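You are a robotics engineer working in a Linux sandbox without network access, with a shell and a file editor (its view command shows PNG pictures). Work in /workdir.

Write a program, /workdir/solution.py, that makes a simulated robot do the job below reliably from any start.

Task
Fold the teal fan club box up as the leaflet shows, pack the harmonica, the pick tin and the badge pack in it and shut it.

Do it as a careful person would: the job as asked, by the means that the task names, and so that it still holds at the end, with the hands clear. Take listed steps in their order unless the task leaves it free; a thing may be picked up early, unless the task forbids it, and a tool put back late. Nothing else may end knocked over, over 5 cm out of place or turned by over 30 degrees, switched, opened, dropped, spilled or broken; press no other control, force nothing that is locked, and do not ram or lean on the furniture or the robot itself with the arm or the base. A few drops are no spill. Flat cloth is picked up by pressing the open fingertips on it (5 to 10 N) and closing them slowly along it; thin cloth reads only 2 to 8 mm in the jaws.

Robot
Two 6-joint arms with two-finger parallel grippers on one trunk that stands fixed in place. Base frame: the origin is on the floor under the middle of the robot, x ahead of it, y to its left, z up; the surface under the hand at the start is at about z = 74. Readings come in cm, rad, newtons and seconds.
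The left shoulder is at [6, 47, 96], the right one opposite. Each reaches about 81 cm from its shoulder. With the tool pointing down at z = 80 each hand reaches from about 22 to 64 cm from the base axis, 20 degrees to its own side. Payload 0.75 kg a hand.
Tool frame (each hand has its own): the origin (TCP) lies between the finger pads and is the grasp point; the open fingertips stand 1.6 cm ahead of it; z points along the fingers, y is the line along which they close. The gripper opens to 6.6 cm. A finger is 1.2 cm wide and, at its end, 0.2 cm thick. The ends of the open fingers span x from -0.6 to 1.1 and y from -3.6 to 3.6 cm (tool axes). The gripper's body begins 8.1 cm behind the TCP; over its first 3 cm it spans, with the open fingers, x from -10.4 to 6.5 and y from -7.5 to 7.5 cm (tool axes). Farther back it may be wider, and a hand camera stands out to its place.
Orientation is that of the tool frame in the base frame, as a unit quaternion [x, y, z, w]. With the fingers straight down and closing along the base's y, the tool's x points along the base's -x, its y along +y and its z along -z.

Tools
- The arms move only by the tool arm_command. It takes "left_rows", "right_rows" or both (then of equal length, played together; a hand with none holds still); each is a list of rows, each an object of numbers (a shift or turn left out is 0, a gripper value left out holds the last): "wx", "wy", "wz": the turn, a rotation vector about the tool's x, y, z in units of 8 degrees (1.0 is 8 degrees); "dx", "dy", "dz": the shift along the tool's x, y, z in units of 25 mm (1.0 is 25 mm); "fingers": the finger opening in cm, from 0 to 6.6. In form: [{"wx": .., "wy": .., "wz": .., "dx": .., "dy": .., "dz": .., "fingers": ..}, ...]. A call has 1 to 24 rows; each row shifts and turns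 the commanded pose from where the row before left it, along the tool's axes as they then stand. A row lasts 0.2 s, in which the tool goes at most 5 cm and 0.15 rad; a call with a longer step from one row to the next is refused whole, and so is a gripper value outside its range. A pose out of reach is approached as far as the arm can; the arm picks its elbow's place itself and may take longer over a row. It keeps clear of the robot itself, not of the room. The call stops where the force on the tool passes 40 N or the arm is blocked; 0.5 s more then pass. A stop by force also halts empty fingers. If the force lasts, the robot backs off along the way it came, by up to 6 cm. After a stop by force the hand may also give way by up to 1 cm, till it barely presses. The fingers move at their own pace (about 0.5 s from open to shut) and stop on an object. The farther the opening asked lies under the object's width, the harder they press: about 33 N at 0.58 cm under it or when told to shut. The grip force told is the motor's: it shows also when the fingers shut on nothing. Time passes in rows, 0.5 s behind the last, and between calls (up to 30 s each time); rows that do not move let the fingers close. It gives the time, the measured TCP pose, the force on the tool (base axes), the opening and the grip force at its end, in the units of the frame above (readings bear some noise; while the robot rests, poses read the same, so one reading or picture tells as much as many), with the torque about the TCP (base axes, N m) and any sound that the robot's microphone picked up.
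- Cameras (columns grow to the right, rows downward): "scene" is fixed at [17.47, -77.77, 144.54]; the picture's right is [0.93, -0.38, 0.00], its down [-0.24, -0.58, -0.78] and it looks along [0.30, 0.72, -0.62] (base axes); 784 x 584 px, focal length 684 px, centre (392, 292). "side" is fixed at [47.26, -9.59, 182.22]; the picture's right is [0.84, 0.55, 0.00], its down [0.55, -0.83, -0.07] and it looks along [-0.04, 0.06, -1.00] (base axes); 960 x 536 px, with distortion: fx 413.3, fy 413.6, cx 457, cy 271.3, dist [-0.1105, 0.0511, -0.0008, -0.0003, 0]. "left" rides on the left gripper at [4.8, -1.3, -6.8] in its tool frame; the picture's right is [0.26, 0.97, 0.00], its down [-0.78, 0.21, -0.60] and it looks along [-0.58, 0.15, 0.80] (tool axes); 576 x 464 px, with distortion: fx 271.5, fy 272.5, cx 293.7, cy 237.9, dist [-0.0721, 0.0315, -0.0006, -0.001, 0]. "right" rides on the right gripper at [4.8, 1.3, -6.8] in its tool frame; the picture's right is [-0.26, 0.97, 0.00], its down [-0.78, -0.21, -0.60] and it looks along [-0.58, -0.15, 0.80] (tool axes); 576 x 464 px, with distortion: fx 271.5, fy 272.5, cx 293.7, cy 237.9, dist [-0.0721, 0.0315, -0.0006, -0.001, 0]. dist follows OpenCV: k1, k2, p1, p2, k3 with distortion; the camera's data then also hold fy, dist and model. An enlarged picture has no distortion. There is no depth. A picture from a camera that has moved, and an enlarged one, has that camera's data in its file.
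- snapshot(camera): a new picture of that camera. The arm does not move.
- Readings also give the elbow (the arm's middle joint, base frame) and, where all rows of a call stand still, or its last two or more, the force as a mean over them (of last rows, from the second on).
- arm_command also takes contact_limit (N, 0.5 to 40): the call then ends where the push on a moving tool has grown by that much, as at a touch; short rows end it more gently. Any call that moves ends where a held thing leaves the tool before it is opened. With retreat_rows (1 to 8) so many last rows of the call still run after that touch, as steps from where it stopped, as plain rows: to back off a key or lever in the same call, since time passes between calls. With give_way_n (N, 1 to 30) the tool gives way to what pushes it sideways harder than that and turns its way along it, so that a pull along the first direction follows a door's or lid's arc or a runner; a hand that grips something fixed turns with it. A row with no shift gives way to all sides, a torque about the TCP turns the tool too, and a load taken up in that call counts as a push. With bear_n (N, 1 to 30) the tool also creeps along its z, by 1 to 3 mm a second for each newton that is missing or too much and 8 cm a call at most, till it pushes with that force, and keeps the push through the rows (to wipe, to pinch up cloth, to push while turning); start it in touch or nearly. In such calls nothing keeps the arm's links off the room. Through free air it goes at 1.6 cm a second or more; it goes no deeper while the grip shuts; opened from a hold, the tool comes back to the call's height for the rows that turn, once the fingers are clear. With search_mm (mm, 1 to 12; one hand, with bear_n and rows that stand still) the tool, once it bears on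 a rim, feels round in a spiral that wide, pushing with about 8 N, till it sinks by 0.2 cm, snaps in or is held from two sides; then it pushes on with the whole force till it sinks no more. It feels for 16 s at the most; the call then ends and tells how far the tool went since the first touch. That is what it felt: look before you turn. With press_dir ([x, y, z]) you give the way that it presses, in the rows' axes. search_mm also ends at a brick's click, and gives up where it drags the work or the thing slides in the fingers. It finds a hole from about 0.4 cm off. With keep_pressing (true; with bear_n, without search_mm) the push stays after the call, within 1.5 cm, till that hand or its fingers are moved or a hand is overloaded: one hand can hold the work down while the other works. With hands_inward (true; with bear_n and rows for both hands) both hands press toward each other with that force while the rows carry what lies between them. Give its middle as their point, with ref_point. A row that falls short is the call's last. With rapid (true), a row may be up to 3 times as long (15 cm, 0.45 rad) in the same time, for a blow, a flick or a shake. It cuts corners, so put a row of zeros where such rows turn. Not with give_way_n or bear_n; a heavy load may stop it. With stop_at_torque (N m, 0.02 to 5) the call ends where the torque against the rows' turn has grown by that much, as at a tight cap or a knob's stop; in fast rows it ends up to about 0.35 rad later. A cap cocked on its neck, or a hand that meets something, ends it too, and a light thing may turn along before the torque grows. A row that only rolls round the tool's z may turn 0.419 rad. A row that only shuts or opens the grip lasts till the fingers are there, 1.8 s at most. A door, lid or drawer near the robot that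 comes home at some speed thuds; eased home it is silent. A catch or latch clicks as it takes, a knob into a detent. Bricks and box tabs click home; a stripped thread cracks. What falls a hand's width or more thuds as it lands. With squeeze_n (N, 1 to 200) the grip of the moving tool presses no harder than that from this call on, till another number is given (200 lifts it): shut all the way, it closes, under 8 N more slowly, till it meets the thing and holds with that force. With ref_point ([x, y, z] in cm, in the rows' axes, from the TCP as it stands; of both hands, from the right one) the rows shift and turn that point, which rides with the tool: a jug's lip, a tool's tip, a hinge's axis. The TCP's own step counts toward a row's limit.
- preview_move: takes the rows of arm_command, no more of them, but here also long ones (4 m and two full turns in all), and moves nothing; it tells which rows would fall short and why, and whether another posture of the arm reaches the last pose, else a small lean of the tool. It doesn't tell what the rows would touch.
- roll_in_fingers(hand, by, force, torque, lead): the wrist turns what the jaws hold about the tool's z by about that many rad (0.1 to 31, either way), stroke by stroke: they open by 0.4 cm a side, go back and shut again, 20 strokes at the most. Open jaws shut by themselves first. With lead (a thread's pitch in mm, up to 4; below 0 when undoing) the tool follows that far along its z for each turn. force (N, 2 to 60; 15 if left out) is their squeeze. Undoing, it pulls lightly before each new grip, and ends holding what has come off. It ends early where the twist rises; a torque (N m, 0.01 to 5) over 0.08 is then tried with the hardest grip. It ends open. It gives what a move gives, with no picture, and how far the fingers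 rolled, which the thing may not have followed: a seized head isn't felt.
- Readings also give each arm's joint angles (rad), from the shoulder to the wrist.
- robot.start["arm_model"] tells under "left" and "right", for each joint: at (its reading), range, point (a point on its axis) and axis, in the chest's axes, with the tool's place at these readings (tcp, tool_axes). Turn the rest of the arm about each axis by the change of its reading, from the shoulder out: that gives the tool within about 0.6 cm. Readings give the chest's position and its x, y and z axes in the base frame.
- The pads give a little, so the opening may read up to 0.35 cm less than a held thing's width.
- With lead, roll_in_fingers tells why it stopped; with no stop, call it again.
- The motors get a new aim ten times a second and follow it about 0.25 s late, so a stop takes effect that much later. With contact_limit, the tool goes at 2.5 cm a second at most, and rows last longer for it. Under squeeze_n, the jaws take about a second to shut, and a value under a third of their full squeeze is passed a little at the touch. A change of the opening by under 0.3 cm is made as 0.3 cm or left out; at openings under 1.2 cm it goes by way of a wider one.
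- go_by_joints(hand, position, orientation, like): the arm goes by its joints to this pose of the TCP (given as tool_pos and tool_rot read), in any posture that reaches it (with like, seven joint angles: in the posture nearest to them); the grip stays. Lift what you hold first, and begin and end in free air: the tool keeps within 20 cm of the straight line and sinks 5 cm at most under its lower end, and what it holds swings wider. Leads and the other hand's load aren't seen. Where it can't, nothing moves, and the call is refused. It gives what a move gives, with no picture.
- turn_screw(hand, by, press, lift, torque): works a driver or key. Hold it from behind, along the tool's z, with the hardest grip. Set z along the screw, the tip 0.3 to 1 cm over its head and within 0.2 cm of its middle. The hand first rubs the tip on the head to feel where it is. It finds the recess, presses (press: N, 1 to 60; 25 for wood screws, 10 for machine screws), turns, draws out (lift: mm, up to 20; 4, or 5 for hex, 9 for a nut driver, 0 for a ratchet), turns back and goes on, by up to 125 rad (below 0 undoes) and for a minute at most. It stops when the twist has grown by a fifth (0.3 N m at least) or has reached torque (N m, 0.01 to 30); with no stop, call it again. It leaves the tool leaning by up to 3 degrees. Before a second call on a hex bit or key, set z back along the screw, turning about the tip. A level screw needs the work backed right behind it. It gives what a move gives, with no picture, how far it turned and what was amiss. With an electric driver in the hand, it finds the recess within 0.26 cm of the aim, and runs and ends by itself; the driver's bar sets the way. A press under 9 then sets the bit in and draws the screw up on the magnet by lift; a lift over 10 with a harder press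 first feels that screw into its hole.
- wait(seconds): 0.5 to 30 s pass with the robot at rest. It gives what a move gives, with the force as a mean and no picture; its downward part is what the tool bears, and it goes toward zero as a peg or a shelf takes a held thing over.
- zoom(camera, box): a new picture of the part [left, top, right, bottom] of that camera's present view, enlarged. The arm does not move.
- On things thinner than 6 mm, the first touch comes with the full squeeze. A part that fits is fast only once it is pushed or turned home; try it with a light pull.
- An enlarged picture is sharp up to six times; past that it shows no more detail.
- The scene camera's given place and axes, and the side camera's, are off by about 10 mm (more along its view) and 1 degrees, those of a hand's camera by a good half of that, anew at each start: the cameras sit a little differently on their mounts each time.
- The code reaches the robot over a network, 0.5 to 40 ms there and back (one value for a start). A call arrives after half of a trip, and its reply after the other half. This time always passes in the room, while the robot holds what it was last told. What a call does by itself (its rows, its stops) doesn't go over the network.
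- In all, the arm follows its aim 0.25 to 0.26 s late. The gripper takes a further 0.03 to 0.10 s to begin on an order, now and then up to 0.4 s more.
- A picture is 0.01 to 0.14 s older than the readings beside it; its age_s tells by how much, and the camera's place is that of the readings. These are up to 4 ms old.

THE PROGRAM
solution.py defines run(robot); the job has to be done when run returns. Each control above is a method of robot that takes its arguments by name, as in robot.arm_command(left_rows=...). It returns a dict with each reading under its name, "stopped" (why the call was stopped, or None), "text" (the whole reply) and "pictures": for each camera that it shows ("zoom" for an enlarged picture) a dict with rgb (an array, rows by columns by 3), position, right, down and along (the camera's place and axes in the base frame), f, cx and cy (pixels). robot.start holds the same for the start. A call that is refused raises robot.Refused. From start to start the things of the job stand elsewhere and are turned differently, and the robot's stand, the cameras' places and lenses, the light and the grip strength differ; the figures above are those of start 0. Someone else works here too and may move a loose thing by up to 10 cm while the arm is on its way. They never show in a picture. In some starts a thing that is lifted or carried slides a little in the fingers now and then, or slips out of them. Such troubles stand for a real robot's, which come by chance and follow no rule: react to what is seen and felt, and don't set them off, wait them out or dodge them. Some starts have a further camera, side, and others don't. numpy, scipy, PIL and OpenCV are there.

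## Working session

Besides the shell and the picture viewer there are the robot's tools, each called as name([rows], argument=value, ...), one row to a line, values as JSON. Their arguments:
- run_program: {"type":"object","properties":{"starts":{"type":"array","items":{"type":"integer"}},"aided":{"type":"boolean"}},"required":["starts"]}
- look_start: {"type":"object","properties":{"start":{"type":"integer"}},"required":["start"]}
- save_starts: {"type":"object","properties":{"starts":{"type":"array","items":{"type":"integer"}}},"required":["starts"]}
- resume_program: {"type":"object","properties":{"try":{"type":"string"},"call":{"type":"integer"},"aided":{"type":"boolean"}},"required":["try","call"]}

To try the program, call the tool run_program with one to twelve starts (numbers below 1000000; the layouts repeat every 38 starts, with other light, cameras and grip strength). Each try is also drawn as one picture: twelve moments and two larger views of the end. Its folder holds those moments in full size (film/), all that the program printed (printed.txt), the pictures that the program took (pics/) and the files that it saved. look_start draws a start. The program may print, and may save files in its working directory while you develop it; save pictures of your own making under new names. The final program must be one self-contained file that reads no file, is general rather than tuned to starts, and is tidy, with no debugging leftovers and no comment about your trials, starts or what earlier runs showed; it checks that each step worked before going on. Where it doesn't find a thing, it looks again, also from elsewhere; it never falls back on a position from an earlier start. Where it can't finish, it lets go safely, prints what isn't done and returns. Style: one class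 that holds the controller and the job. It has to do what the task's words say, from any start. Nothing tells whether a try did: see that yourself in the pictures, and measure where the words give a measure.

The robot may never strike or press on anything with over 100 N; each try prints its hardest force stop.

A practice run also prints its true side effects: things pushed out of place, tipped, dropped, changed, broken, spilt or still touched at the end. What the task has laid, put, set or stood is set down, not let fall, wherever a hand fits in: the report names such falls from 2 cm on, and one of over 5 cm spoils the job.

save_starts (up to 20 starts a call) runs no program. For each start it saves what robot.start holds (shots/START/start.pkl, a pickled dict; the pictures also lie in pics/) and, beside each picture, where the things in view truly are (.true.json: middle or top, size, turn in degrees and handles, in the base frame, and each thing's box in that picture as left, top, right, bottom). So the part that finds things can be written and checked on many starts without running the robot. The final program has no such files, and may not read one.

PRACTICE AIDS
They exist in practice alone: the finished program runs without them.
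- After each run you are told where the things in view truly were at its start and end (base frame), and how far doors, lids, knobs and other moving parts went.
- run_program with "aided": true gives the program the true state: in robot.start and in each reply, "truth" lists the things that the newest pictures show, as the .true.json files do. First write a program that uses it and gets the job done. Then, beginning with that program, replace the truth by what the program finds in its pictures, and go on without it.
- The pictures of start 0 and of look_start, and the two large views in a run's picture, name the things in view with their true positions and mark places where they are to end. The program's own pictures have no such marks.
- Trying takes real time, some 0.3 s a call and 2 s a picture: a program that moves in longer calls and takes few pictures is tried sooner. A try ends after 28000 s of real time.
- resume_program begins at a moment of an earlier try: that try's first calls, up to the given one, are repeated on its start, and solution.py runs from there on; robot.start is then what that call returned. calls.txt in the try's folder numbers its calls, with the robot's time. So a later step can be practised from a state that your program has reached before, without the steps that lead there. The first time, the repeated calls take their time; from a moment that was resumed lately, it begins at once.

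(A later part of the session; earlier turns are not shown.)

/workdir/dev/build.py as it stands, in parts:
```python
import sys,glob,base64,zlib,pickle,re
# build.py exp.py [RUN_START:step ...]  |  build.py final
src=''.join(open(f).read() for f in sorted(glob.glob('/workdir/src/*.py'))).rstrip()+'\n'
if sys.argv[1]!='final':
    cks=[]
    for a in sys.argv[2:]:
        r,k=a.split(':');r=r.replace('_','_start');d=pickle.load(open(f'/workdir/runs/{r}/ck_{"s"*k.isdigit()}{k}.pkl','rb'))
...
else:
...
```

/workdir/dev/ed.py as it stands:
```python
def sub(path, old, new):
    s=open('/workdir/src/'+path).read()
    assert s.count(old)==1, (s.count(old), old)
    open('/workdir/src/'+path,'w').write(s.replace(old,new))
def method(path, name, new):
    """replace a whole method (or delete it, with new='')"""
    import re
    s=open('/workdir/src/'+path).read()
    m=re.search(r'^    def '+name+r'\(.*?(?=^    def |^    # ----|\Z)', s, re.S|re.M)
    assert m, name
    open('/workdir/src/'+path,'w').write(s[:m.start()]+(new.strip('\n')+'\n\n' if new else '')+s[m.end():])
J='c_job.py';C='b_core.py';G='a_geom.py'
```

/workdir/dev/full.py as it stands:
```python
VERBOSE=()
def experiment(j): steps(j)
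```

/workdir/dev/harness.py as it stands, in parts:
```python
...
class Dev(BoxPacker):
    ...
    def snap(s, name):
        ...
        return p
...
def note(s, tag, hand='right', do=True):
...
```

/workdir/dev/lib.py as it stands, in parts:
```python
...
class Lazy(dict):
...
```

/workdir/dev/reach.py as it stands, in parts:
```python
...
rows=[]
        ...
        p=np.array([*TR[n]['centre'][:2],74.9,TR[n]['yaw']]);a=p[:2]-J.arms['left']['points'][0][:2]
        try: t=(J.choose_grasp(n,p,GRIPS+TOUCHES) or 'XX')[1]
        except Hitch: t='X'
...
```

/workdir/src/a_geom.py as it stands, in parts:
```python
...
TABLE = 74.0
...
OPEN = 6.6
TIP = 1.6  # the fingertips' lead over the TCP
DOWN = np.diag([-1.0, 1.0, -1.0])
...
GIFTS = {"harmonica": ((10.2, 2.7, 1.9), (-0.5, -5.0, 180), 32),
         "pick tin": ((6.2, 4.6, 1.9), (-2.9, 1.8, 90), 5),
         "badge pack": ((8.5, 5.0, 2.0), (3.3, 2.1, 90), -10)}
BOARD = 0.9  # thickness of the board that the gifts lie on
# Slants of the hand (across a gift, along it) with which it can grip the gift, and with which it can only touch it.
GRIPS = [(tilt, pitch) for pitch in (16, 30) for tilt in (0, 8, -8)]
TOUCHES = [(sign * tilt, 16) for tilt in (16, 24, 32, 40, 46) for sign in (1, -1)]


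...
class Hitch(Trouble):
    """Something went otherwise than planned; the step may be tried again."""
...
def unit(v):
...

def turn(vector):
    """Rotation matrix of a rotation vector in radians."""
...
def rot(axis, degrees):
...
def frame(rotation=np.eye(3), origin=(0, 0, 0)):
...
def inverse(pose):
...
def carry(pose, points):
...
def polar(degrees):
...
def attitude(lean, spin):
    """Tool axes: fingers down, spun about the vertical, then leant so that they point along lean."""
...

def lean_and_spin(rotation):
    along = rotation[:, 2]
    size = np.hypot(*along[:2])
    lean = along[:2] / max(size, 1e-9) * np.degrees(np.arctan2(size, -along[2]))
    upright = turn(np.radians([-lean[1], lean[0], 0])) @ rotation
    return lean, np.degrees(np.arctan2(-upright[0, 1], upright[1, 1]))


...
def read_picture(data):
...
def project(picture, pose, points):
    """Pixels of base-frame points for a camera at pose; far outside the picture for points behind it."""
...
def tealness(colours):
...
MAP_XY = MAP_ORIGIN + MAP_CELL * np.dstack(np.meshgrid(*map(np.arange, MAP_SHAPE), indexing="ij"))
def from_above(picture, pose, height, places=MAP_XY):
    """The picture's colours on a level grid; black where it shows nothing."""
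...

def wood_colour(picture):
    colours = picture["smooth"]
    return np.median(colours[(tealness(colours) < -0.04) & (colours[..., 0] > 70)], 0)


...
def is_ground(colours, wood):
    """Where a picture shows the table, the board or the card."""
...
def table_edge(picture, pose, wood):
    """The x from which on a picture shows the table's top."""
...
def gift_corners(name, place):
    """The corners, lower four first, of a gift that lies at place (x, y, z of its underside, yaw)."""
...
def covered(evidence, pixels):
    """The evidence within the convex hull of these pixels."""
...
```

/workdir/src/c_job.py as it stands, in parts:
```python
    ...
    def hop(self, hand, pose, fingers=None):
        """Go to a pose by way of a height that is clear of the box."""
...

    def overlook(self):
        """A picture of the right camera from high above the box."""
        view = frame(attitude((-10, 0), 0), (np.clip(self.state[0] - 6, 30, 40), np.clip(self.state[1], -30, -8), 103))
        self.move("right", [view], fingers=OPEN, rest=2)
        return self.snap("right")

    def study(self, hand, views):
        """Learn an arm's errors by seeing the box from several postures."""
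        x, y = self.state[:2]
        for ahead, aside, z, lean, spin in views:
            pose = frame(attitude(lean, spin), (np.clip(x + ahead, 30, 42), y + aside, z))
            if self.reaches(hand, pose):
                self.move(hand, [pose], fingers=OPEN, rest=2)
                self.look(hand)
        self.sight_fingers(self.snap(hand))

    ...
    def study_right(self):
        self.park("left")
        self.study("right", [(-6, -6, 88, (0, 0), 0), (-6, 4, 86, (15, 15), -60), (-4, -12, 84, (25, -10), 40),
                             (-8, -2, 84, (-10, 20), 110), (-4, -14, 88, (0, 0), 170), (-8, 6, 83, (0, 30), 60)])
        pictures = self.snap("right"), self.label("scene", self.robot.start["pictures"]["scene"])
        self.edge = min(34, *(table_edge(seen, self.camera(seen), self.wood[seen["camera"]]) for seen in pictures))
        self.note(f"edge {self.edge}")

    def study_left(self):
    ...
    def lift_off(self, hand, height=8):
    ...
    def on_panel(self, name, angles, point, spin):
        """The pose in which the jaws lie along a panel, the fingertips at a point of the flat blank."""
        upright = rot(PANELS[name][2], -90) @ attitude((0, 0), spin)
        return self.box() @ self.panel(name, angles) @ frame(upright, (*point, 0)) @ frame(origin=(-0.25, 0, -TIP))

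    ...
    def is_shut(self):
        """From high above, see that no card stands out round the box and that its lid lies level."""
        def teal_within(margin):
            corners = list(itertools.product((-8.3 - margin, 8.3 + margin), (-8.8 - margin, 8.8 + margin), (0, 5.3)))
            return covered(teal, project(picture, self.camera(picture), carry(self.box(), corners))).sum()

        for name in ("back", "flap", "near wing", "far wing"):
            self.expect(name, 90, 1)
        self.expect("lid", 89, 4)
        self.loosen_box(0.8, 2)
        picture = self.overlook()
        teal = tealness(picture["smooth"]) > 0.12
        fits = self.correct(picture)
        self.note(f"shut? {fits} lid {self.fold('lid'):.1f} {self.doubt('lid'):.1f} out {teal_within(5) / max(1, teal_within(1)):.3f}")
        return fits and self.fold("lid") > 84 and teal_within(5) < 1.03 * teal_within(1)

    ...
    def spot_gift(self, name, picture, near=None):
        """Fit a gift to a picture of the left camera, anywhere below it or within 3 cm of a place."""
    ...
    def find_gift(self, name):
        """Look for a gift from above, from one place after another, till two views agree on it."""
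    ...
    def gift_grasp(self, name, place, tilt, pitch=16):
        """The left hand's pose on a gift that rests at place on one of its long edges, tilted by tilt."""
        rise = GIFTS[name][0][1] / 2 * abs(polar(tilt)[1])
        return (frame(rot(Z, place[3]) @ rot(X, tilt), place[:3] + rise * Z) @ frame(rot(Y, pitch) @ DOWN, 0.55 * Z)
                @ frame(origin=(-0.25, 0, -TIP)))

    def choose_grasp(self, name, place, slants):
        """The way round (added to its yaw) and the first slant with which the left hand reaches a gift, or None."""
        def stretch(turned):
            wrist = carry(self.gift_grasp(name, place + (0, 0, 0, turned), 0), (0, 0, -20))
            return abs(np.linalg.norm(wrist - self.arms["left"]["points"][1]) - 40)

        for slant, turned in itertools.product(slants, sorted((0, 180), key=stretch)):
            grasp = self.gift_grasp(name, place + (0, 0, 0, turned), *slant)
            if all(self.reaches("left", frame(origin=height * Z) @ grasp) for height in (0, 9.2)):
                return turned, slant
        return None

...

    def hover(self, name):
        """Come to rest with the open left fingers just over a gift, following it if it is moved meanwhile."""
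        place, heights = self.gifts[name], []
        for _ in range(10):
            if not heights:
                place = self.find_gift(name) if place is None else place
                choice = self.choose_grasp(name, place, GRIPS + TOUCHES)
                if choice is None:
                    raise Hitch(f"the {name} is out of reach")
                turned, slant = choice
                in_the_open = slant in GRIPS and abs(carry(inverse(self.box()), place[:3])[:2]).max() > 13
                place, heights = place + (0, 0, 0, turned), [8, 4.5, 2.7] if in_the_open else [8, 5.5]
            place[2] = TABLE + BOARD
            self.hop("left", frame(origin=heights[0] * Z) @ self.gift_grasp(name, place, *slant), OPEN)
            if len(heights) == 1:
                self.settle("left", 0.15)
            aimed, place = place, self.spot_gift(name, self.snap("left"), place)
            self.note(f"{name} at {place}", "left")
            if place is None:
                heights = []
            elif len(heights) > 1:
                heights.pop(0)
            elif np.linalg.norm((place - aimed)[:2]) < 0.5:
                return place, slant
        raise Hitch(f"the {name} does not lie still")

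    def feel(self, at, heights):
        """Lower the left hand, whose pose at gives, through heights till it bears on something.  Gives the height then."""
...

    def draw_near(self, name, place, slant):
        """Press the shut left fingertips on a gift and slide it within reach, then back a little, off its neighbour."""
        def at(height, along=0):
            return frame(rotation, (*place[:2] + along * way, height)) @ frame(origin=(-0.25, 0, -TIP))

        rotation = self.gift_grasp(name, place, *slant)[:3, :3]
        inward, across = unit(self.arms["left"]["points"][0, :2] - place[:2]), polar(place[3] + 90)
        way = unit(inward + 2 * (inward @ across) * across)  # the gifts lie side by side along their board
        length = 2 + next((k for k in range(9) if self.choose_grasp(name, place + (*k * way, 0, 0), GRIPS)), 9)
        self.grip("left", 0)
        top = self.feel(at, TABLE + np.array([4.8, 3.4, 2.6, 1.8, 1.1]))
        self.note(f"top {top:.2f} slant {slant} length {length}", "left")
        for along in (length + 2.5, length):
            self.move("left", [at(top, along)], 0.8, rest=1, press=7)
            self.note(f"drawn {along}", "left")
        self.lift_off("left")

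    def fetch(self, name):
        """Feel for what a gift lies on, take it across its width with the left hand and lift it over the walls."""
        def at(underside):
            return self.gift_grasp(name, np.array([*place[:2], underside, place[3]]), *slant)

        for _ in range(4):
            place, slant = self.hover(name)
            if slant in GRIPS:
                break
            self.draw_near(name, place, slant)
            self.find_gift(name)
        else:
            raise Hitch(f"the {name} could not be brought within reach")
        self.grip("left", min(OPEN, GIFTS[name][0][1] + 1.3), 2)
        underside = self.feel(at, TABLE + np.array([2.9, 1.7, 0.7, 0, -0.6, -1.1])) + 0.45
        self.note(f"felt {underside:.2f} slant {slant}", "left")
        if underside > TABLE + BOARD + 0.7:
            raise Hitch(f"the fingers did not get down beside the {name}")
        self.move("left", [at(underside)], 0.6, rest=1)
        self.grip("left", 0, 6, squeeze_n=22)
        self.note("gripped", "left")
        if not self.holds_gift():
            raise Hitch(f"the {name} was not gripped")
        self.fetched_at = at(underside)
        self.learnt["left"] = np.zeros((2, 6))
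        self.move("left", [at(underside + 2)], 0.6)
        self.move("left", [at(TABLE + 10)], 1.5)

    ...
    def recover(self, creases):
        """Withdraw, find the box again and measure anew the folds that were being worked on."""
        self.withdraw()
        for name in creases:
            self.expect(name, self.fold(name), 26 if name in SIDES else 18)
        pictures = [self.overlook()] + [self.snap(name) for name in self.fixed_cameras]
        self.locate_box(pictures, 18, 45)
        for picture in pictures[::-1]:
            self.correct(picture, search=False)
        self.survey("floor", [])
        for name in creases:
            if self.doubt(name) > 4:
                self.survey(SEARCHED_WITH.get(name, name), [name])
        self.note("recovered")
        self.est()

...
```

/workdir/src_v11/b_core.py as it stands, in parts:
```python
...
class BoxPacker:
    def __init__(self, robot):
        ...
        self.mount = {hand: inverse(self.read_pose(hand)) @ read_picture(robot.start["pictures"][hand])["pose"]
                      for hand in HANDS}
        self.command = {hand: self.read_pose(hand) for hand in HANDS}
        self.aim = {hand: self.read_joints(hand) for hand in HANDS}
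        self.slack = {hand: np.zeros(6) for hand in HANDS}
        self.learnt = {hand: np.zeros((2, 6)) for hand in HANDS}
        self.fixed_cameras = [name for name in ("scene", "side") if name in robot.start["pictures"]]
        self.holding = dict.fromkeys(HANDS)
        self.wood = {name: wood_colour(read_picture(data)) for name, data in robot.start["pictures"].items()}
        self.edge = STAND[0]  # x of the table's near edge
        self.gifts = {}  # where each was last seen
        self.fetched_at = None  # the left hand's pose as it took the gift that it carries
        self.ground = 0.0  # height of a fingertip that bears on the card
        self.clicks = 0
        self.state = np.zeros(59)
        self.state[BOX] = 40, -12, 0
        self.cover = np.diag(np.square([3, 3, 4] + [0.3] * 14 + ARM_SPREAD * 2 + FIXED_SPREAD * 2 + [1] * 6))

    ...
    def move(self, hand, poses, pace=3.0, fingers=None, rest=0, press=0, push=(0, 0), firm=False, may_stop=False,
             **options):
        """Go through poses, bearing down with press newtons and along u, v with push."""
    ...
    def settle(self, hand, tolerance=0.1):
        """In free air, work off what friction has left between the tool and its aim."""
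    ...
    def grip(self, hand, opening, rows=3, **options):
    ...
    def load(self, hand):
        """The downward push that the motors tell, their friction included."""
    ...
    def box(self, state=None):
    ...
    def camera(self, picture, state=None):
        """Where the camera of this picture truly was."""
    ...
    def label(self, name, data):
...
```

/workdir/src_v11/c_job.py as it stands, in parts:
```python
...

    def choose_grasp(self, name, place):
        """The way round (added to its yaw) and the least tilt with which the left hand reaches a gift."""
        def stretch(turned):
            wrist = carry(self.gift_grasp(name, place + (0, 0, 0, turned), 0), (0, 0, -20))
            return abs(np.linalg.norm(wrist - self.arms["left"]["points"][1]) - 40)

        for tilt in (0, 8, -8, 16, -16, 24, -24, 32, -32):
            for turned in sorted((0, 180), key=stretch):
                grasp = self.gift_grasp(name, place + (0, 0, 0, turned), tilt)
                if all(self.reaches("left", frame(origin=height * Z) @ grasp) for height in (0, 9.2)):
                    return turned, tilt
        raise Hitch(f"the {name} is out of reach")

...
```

View /tmp/a.png

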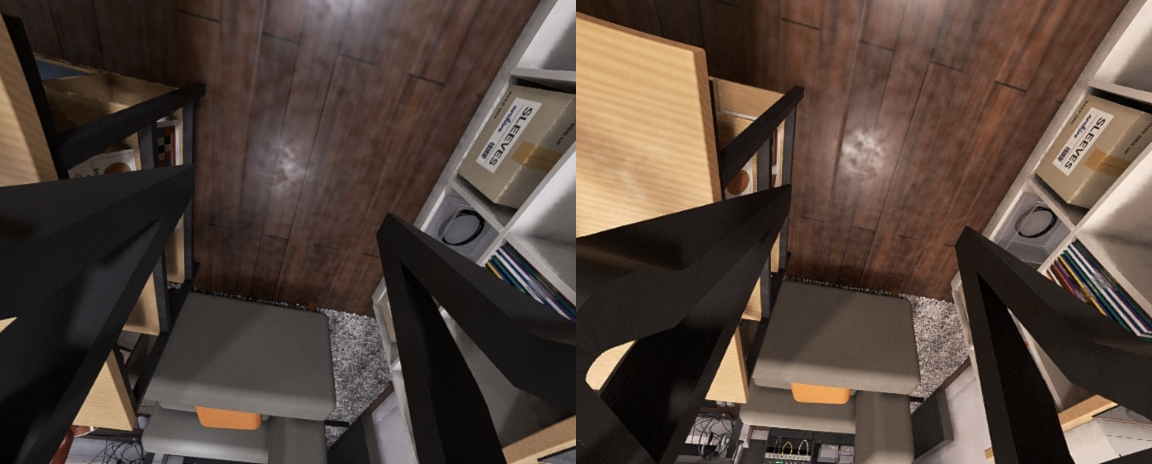

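```bash
cd /workdir && python3 - <<'E'
import json,glob,numpy as np
np.set_printoptions(precision=1,suppress=True,linewidth=200)
seen={}
for f in sorted(glob.glob('runs/*/pics/000_left.json')+glob.glob('shots/*/pics/000_left.json')):
    r=f.split('/')[1]
    if 'resume' in r or 'from' in r: continue
    s=r.split('start')[-1]
    if not s.isdigit(): continue
    try: a=[json.load(open(f.replace('left',h))) for h in('left','right')]
    except: continue
    seen.setdefault(int(s),a)
A=np.array([[*a[0]['position'],*a[0]['along'],*a[1]['position'],*a[1]['along']] for s,a in sorted(seen.items())]);S=np.array(sorted(seen))
print(len(S));print(A.min(0));print(np.percentile(A,10,0));print(np.percentile(A,90,0));print(A.max(0))
for s,a in zip(S,A):
    if a[1]>32 or a[7]<-28 or a[1]<5 or a[7]>0: print(s,a)
E
grep -n "def wait" -A3 dev/mock.py; sed -n 70,100p dev/mock.py
```

```text
105
[ 21.4   5.  101.7   0.6   0.1  -0.8  21.6 -29.9 101.3   0.6  -0.2  -0.8]
[ 24.3   9.5 105.    0.6   0.2  -0.8  23.2 -14.9 104.2   0.6  -0.2  -0.8]
[ 37.6  33.2 114.2   0.6   0.2  -0.8  32.2  -3.  112.6   0.6  -0.2  -0.8]
[ 42.5  72.6 114.9   0.6   0.2  -0.8  43.    2.9 114.5   0.6  -0.2  -0.8]
8 [ 29.1  34.8 113.1   0.6   0.2  -0.8  30.4   0.4 105.    0.6  -0.2  -0.8]
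9 [ 33.1  33.9 114.9   0.6   0.2  -0.8  29.8  -5.  103.6   0.6  -0.2  -0.8]
17 [ 27.1  36.6 110.    0.6   0.2  -0.8  23.9   2.9 101.3   0.6  -0.2  -0.8]
23 [ 29.9  32.5 106.2   0.6   0.2  -0.8  30.3  -3.  103.5   0.6  -0.2  -0.8]
27 [ 37.5  36.7 113.6   0.6   0.2  -0.8  30.4  -1.5 106.8   0.6  -0.2  -0.8]
46 [ 33.4  33.3 108.8   0.6   0.2  -0.8  23.7  -3.1 109.1   0.6  -0.2  -0.8]
56 [ 38.6  37.2 106.7   0.6   0.2  -0.8  29.9  -5.  106.8   0.6  -0.2  -0.8]
61 [ 40.7  38.3 110.9   0.6   0.2  -0.8  23.9  -2.1 110.2   0.6  -0.2  -0.8]
63 [ 29.9   5.  107.8   0.6   0.2  -0.8  43.  -29.9 104.4   0.6  -0.2  -0.8]
65 [ 42.5  33.  104.9   0.6   0.2  -0.8  29.7  -6.1 109.    0.6  -0.2  -0.8]
75 [ 25.9  72.4 103.6   0.6   0.1  -0.8  29.   -8.4 105.5   0.6  -0.2  -0.8]
84 [ 31.4  28.3 107.7   0.6   0.2  -0.8  24.    0.1 113.5   0.6  -0.2  -0.8]
110 [ 25.8  72.6 108.3   0.6   0.1  -0.8  27.6 -12.9 111.2   0.6  -0.2  -0.8]
122 [ 37.3  34.2 110.    0.6   0.2  -0.8  30.1  -3.  107.    0.6  -0.2  -0.8]
163 [ 39.8  34.9 105.5   0.6   0.2  -0.8  29.9  -5.6 106.3   0.6  -0.2  -0.8]
73:    def wait(s,seconds):return s.reply()
74-m=Mock(pickle.load(open(f'/workdir/shots/{sys.argv[1]}/start.pkl','rb')));buf=io.StringIO()
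75-G['MOCK']=True;G['STIFFNESS']=G['STIFFNESS']*1e6
76-with contextlib.redirect_stdout(buf):run(m)
        s.c[hand]=frame(Rotation.from_quat(orientation).as_matrix(),position);s.q[hand]=s.J.solve(hand,s.c[hand],s.q[hand]);return s.reply()
    def snapshot(s,camera):
        s.n+=1;p=s.start['pictures'][camera];return dict(text='',stopped=None,pictures={camera:dict(p,rgb=p['rgb']*0)})
    def wait(s,seconds):return s.reply()
m=Mock(pickle.load(open(f'/workdir/shots/{sys.argv[1]}/start.pkl','rb')));buf=io.StringIO()
G['MOCK']=True;G['STIFFNESS']=G['STIFFNESS']*1e6
with contextlib.redirect_stdout(buf):run(m)
o=buf.getvalue();i=o.find('Traceback')
print('\n'.join(l for l in o.split('\n') if l.startswith('MOCK') or ': ' in l and not l.startswith(' ')));print(o[i:].strip()[-900:] if i>=0 else 'ok',m.n,round(m.t))
print('hands/stand/table/card/items',{k:v.round(1).tolist() for k,v in W.items() if (v<[2.3,1.0,1.2,1.0,-9 if k>11 else 1]).any()})
```

```bash
cd /workdir && cat > /tmp/e2.py <<'E'
exec(open('/workdir/dev/ed.py').read())
sub(G,'''# Slants of the hand (across a gift, along it) with which it can grip the gift, and with which it can only touch it.
GRIPS = [(tilt, pitch) for pitch in (16, 30) for tilt in (0, 8, -8)]
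TOUCHES = [(sign * tilt, 16) for tilt in (16, 24, 32, 40, 46) for sign in (1, -1)]
''','''SLANTS = [(tilt, pitch) for pitch in (16, 30) for tilt in (0, 8, -8)]  # of a hand that grips a gift: across it, along it
''')
sub(G,'''def wood_colour(picture):
    colours = picture["smooth"]
    return np.median(colours[(tealness(colours) < -0.04) & (colours[..., 0] > 70)], 0)
''','''def wood_colour(picture, pose):
    """The table's colour in a picture that shows it in front of the robot."""
    colours = from_above(picture, pose, TABLE)[(abs(MAP_XY - (48, -10)) < (14, 35)).all(-1)]
    return np.median(colours[(tealness(colours) < -0.04) & (colours[:, 0] > 70)], 0)
''')
sub(C,'''        self.wood = {name: wood_colour(read_picture(data)) for name, data in robot.start["pictures"].items()}
''','''        self.wood = {}  # the table's colour for each camera
''')
method(J,'overlook','''    def overlook(self, hand):
        """A picture of a hand's camera from high above the box, or beside it."""
        y = np.clip(self.state[1], *((8, 30) if hand == "left" else (-30, -8)))
        self.move(hand, [frame(attitude((-10, 0), 0), (np.clip(self.state[0] - 6, 30, 40), y, 103))], fingers=OPEN, rest=2)
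        return self.snap(hand)
''')
sub(J,'''        """Learn an arm's errors by seeing the box from several postures."""
        x, y = self.state[:2]
''','''        """Learn how a hand's camera shows the table, and the arm's errors by seeing the box from several postures."""
        (x, y), picture = self.state[:2], self.overlook(hand)
        self.wood[hand] = wood_colour(picture, self.camera(picture))
''')
sub(J,'''        pictures = self.snap("right"), self.label("scene", self.robot.start["pictures"]["scene"])
        self.edge = min(34, *(table_edge(seen, self.camera(seen), self.wood[seen["camera"]]) for seen in pictures))
        self.note(f"edge {self.edge}")
''','''        scene = self.label("scene", self.robot.start["pictures"]["scene"])
        self.wood["scene"] = wood_colour(scene, self.camera(scene))
        self.edge = min(34, *(table_edge(seen, self.camera(seen), self.wood[seen["camera"]])
                              for seen in (self.snap("right"), scene)))
        self.note(f"edge {self.edge} {self.wood}")
''')
sub(J,"picture = self.overlook()",'picture = self.overlook("right")')
sub(J,"[self.overlook()]",'[self.overlook("right")]')
sub(J,'def choose_grasp(self, name, place, slants):','def choose_grasp(self, name, place):')
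sub(J,'itertools.product(slants,','itertools.product(SLANTS,')
method(J,'hover','''    def hover(self, name):
        """Come to rest with the open left fingers just over a gift, following it if it is moved meanwhile."""
        place, heights = self.gifts[name], []
        for _ in range(14):
            if not heights:
                place = self.find_gift(name) if place is None else place
                choice = self.choose_grasp(name, place)
                if choice is None:
                    place = self.draw_near(name, place)
                    continue
                turned, slant = choice
                by_the_walls = abs(carry(inverse(self.box()), place[:3])[:2]).max() < 13
                place, heights = place + (0, 0, 0, turned), [8, 5.5] if by_the_walls else [8, 4.5, 2.7]
            place[2] = TABLE + BOARD
            self.hop("left", frame(origin=heights[0] * Z) @ self.gift_grasp(name, place, *slant), OPEN)
            if len(heights) == 1:
                self.settle("left", 0.15)
            aimed, place = place, self.spot_gift(name, self.snap("left"), place)
            self.note(f"{name} at {place}", "left")
            if place is None:
                heights = []
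            elif len(heights) > 1:
                heights.pop(0)
            elif np.linalg.norm((place - aimed)[:2]) < 0.5:
                return place, slant
        raise Hitch(f"the hand could not be set over the {name}")
''')
method(J,'draw_near','''    def slide_gift(self, rotation, point, shifts):
        """Press the shut left fingertips on top of the gift at point, and slide it off there by each shift in turn."""
        def at(height, shift=0):
            return fingertips(rotation, (*point + shift, height))

        self.grip("left", 0)
        top = self.feel(at, TABLE + np.array([4.8, 3.4, 2.6, 1.8, 1.1]))
        self.note(f"top {top:.2f}", "left")
        for shift in shifts:
            self.move("left", [at(top, shift)], 0.8, rest=1, press=7)
            self.note(f"drawn {shift}", "left")
        self.lift_off("left")

    def draw_near(self, name, place):
        """Lean far out and slide a gift within reach, then back a little, off its neighbour.  Gives its place, if seen."""
        inward = unit(self.arms["left"]["points"][0, :2] - place[:2])
        rotation = attitude(-44 * inward, np.degrees(np.arctan2(inward[1], inward[0])) - 90)
        for height in (11, 8):
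            self.hop("left", fingertips(rotation, (*place[:2], TABLE + height)), OPEN)
            place = self.spot_gift(name, self.snap("left"), place)
            self.note(f"{name} far at {place}", "left")
            if place is None:
                return None
        place[2], across = TABLE + BOARD, polar(place[3] + 90)
        way = np.array([*unit(inward + 2 * (inward @ across) * across), 0, 0])  # gifts lie side by side along the board
        length = next((k + (k > 0) for k in range(11) if self.choose_grasp(name, place + k * way)), 12)
        if length:
            self.slide_gift(rotation, place[:2], np.outer((length + 2.5, length), way[:2]))
        return place + length * way

    def make_room(self, name, place, rotation):
        """Slide a gift a little to the side on which the picture shows more room."""
        def room(way):
            beside = gift_corners(name, place + (*GIFTS[name][0][1] * way, 0, 0))
            return covered(ground, project(picture, self.camera(picture), beside)).sum()

        self.lift_off("left", 4)
        picture, across = self.snap("left"), polar(place[3] + 90)
        ground = is_ground(picture["smooth"], self.wood["left"])
        self.note(f"room {across} {room(across)} {room(-across)}", "left")
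        self.slide_gift(rotation, place[:2], [2 * max(across, -across, key=room)])
''')
sub(J,'''        for _ in range(4):
            place, slant = self.hover(name)
            if slant in GRIPS:
                break
            self.draw_near(name, place, slant)
            self.find_gift(name)
        else:
            raise Hitch(f"the {name} could not be brought within reach")
''','''        place, slant = self.hover(name)
''')
sub(J,'''            raise Hitch(f"the fingers did not get down''','''            self.make_room(name, place, at(underside)[:3, :3])
            raise Hitch(f"the fingers did not get down''')
sub(G,'''def lean_and_spin(rotation):''','''def fingertips(rotation, point):
    """The TCP pose with these axes that has the point between the fingertips at point."""
    return frame(rotation, point) @ frame(origin=(-0.25, 0, -TIP))


def lean_and_spin(rotation):''')
sub(J,'''        return (frame(rot(Z, place[3]) @ rot(X, tilt), place[:3] + rise * Z) @ frame(rot(Y, pitch) @ DOWN, 0.55 * Z)
                @ frame(origin=(-0.25, 0, -TIP)))
''','''        return frame(rot(Z, place[3]) @ rot(X, tilt), place[:3] + rise * Z) @ fingertips(rot(Y, pitch) @ DOWN, 0.55 * Z)
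''')
sub(J,"frame(upright, (*point, 0)) @ frame(origin=(-0.25, 0, -TIP))","fingertips(upright, (*point, 0))")
E
python3 /tmp/e2.py && sed -i "s/J.choose_grasp(n,p,GRIPS+TOUCHES)/J.choose_grasp(n,p)/" dev/reach.py && python3 dev/build.py dev/full.py && for s in 29 34 37; do (python3 dev/mock.py $s 12 > /tmp/m$s.txt 2>&1 &) ; done; sleep 100; tail -n 12 /tmp/m29.txt /tmp/m34.txt /tmp/m37.txt; nproc
```

```text
==> /tmp/m29.txt <==
MOCK call 668 after harmonica at [ 60.4  24.2  74.9 174. ] [99.   18.07  8.6  99.   -0.82]
MOCK call 669 after harmonica at [ 60.4  24.2  74.9 174. ] [99.   18.07  7.6  99.   -1.82]
MOCK call 670 after harmonica at [ 60.4  24.2  74.9 174. ] [99.   18.07  6.9  99.   -2.52]
MOCK call 671 after harmonica at [ 60.4  24.2  74.9 174. ] [99.   18.07  6.31 99.   -3.11]
MOCK call 672 after harmonica at [ 60.4  24.2  74.9 174. ] [99.   18.07  5.81 99.   -3.61]
MOCK call 673 after felt 73.31 slant (0, 16) [99.   18.07  6.28 99.   -3.14]
MOCK call 674 after felt 73.31 slant (0, 16) [99.   18.07  6.28 99.   -3.14]
MOCK call 675 after gripped [99.   18.07  7.36 99.   -1.97]
MOCK call 676 after gripped [99.   18.07 10.42 99.    1.17]
FINAL {'front': 60, 'top': 60, 'inner': 60, 'back': 60, 'lid': 60, 'flap': 60, 'near': 60, 'near front ear': 60, 'near back ear': 60, 'near wing': 60, 'far': 60, 'far front ear': 60, 'far back ear': 60, 'far wing': 60}
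ok 821 1042
hands/stand/table/card/items {1: [9.0, 1.3, 2.7, 0.7, 9.0], 4: [9.0, 5.8, 2.0, 0.1, 9.0], 5: [4.2, 1.3, 2.0, 0.1, 9.0], 7: [2.1, 1.3, 5.8, 0.1, 0.9], 10: [9.0, 1.0, 2.5, 1.8, 9.0], 15: [5.0, 9.0, 5.4, 0.0, 2.5]}

==> /tmp/m34.txt <==
MOCK call 681 after harmonica at [54.4 25.7 74.9 75. ] [99.   18.07  5.81 99.   -3.61]
MOCK call 682 after felt 73.32 slant (0, 16) [99.   18.07  6.28 99.   -3.13]
MOCK call 683 after felt 73.32 slant (0, 16) [99.   18.07  6.28 99.   -3.13]
MOCK call 684 after gripped [99.   18.07  7.36 99.   -2.04]
MOCK call 685 after gripped [99.   18.07 10.46 99.    1.07]
shut the lid: the left hand cannot reach [ 29.9  32.2 100.1]
shut the lid: the left hand cannot reach [ 29.9  32.2 100.1]
shut the lid: the left hand cannot reach [ 29.9  32.2 100.1]
shut the lid: the left hand cannot reach [ 29.9  32.2 100.1]
shut the lid: the left hand cannot reach [ 29.9  32.2 100.1]
ok 849 1051
hands/stand/table/card/items {4: [9.0, 5.8, 2.0, 0.1, 9.0], 5: [4.2, 1.3, 2.0, 0.0, 9.0], 7: [2.1, 1.3, 5.8, 0.1, 0.9], 15: [9.0, 9.0, 9.0, 0.4, 9.0]}

==> /tmp/m37.txt <==
MOCK call 755 after hitch [99.   18.12  2.21 99.   -4.21]
MOCK call 756 after hitch [99.   18.12  4.39 99.   -1.87]
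MOCK call 777 after harmonica far at [66.7 18.  74.9 91. ] [99.   18.12  5.72 99.    0.76]
MOCK call 778 after harmonica far at [66.7 18.  74.9 91. ] [99.   18.12  4.52 99.   -0.36]
MOCK call 779 after harmonica far at [66.7 18.  74.9 91. ] [99.   18.12  3.72 99.   -1.16]
MOCK call 780 after harmonica far at [66.7 18.  74.9 91. ] [99.   18.12  2.91 99.   -1.96]
MOCK call 781 after harmonica far at [66.7 18.  74.9 91. ] [99.   18.12  2.21 99.   -2.66]
pack the harmonica: the left hand cannot reach [60.1 19.6 75.6]
MOCK call 783 after hitch [99.   18.12  2.21 99.   -4.21]
MOCK call 784 after hitch [99.   18.12  4.39 99.   -1.87]
ok 787 986
hands/stand/table/card/items {1: [9.0, 0.0, 2.7, 2.0, 9.0], 4: [9.0, 4.8, 2.0, 0.1, 9.0], 5: [4.2, 1.3, 2.0, 0.1, 9.0], 7: [2.1, 1.3, 5.8, 0.1, 0.9], 10: [9.0, 1.0, 2.5, 1.8, 9.0]}
2
```

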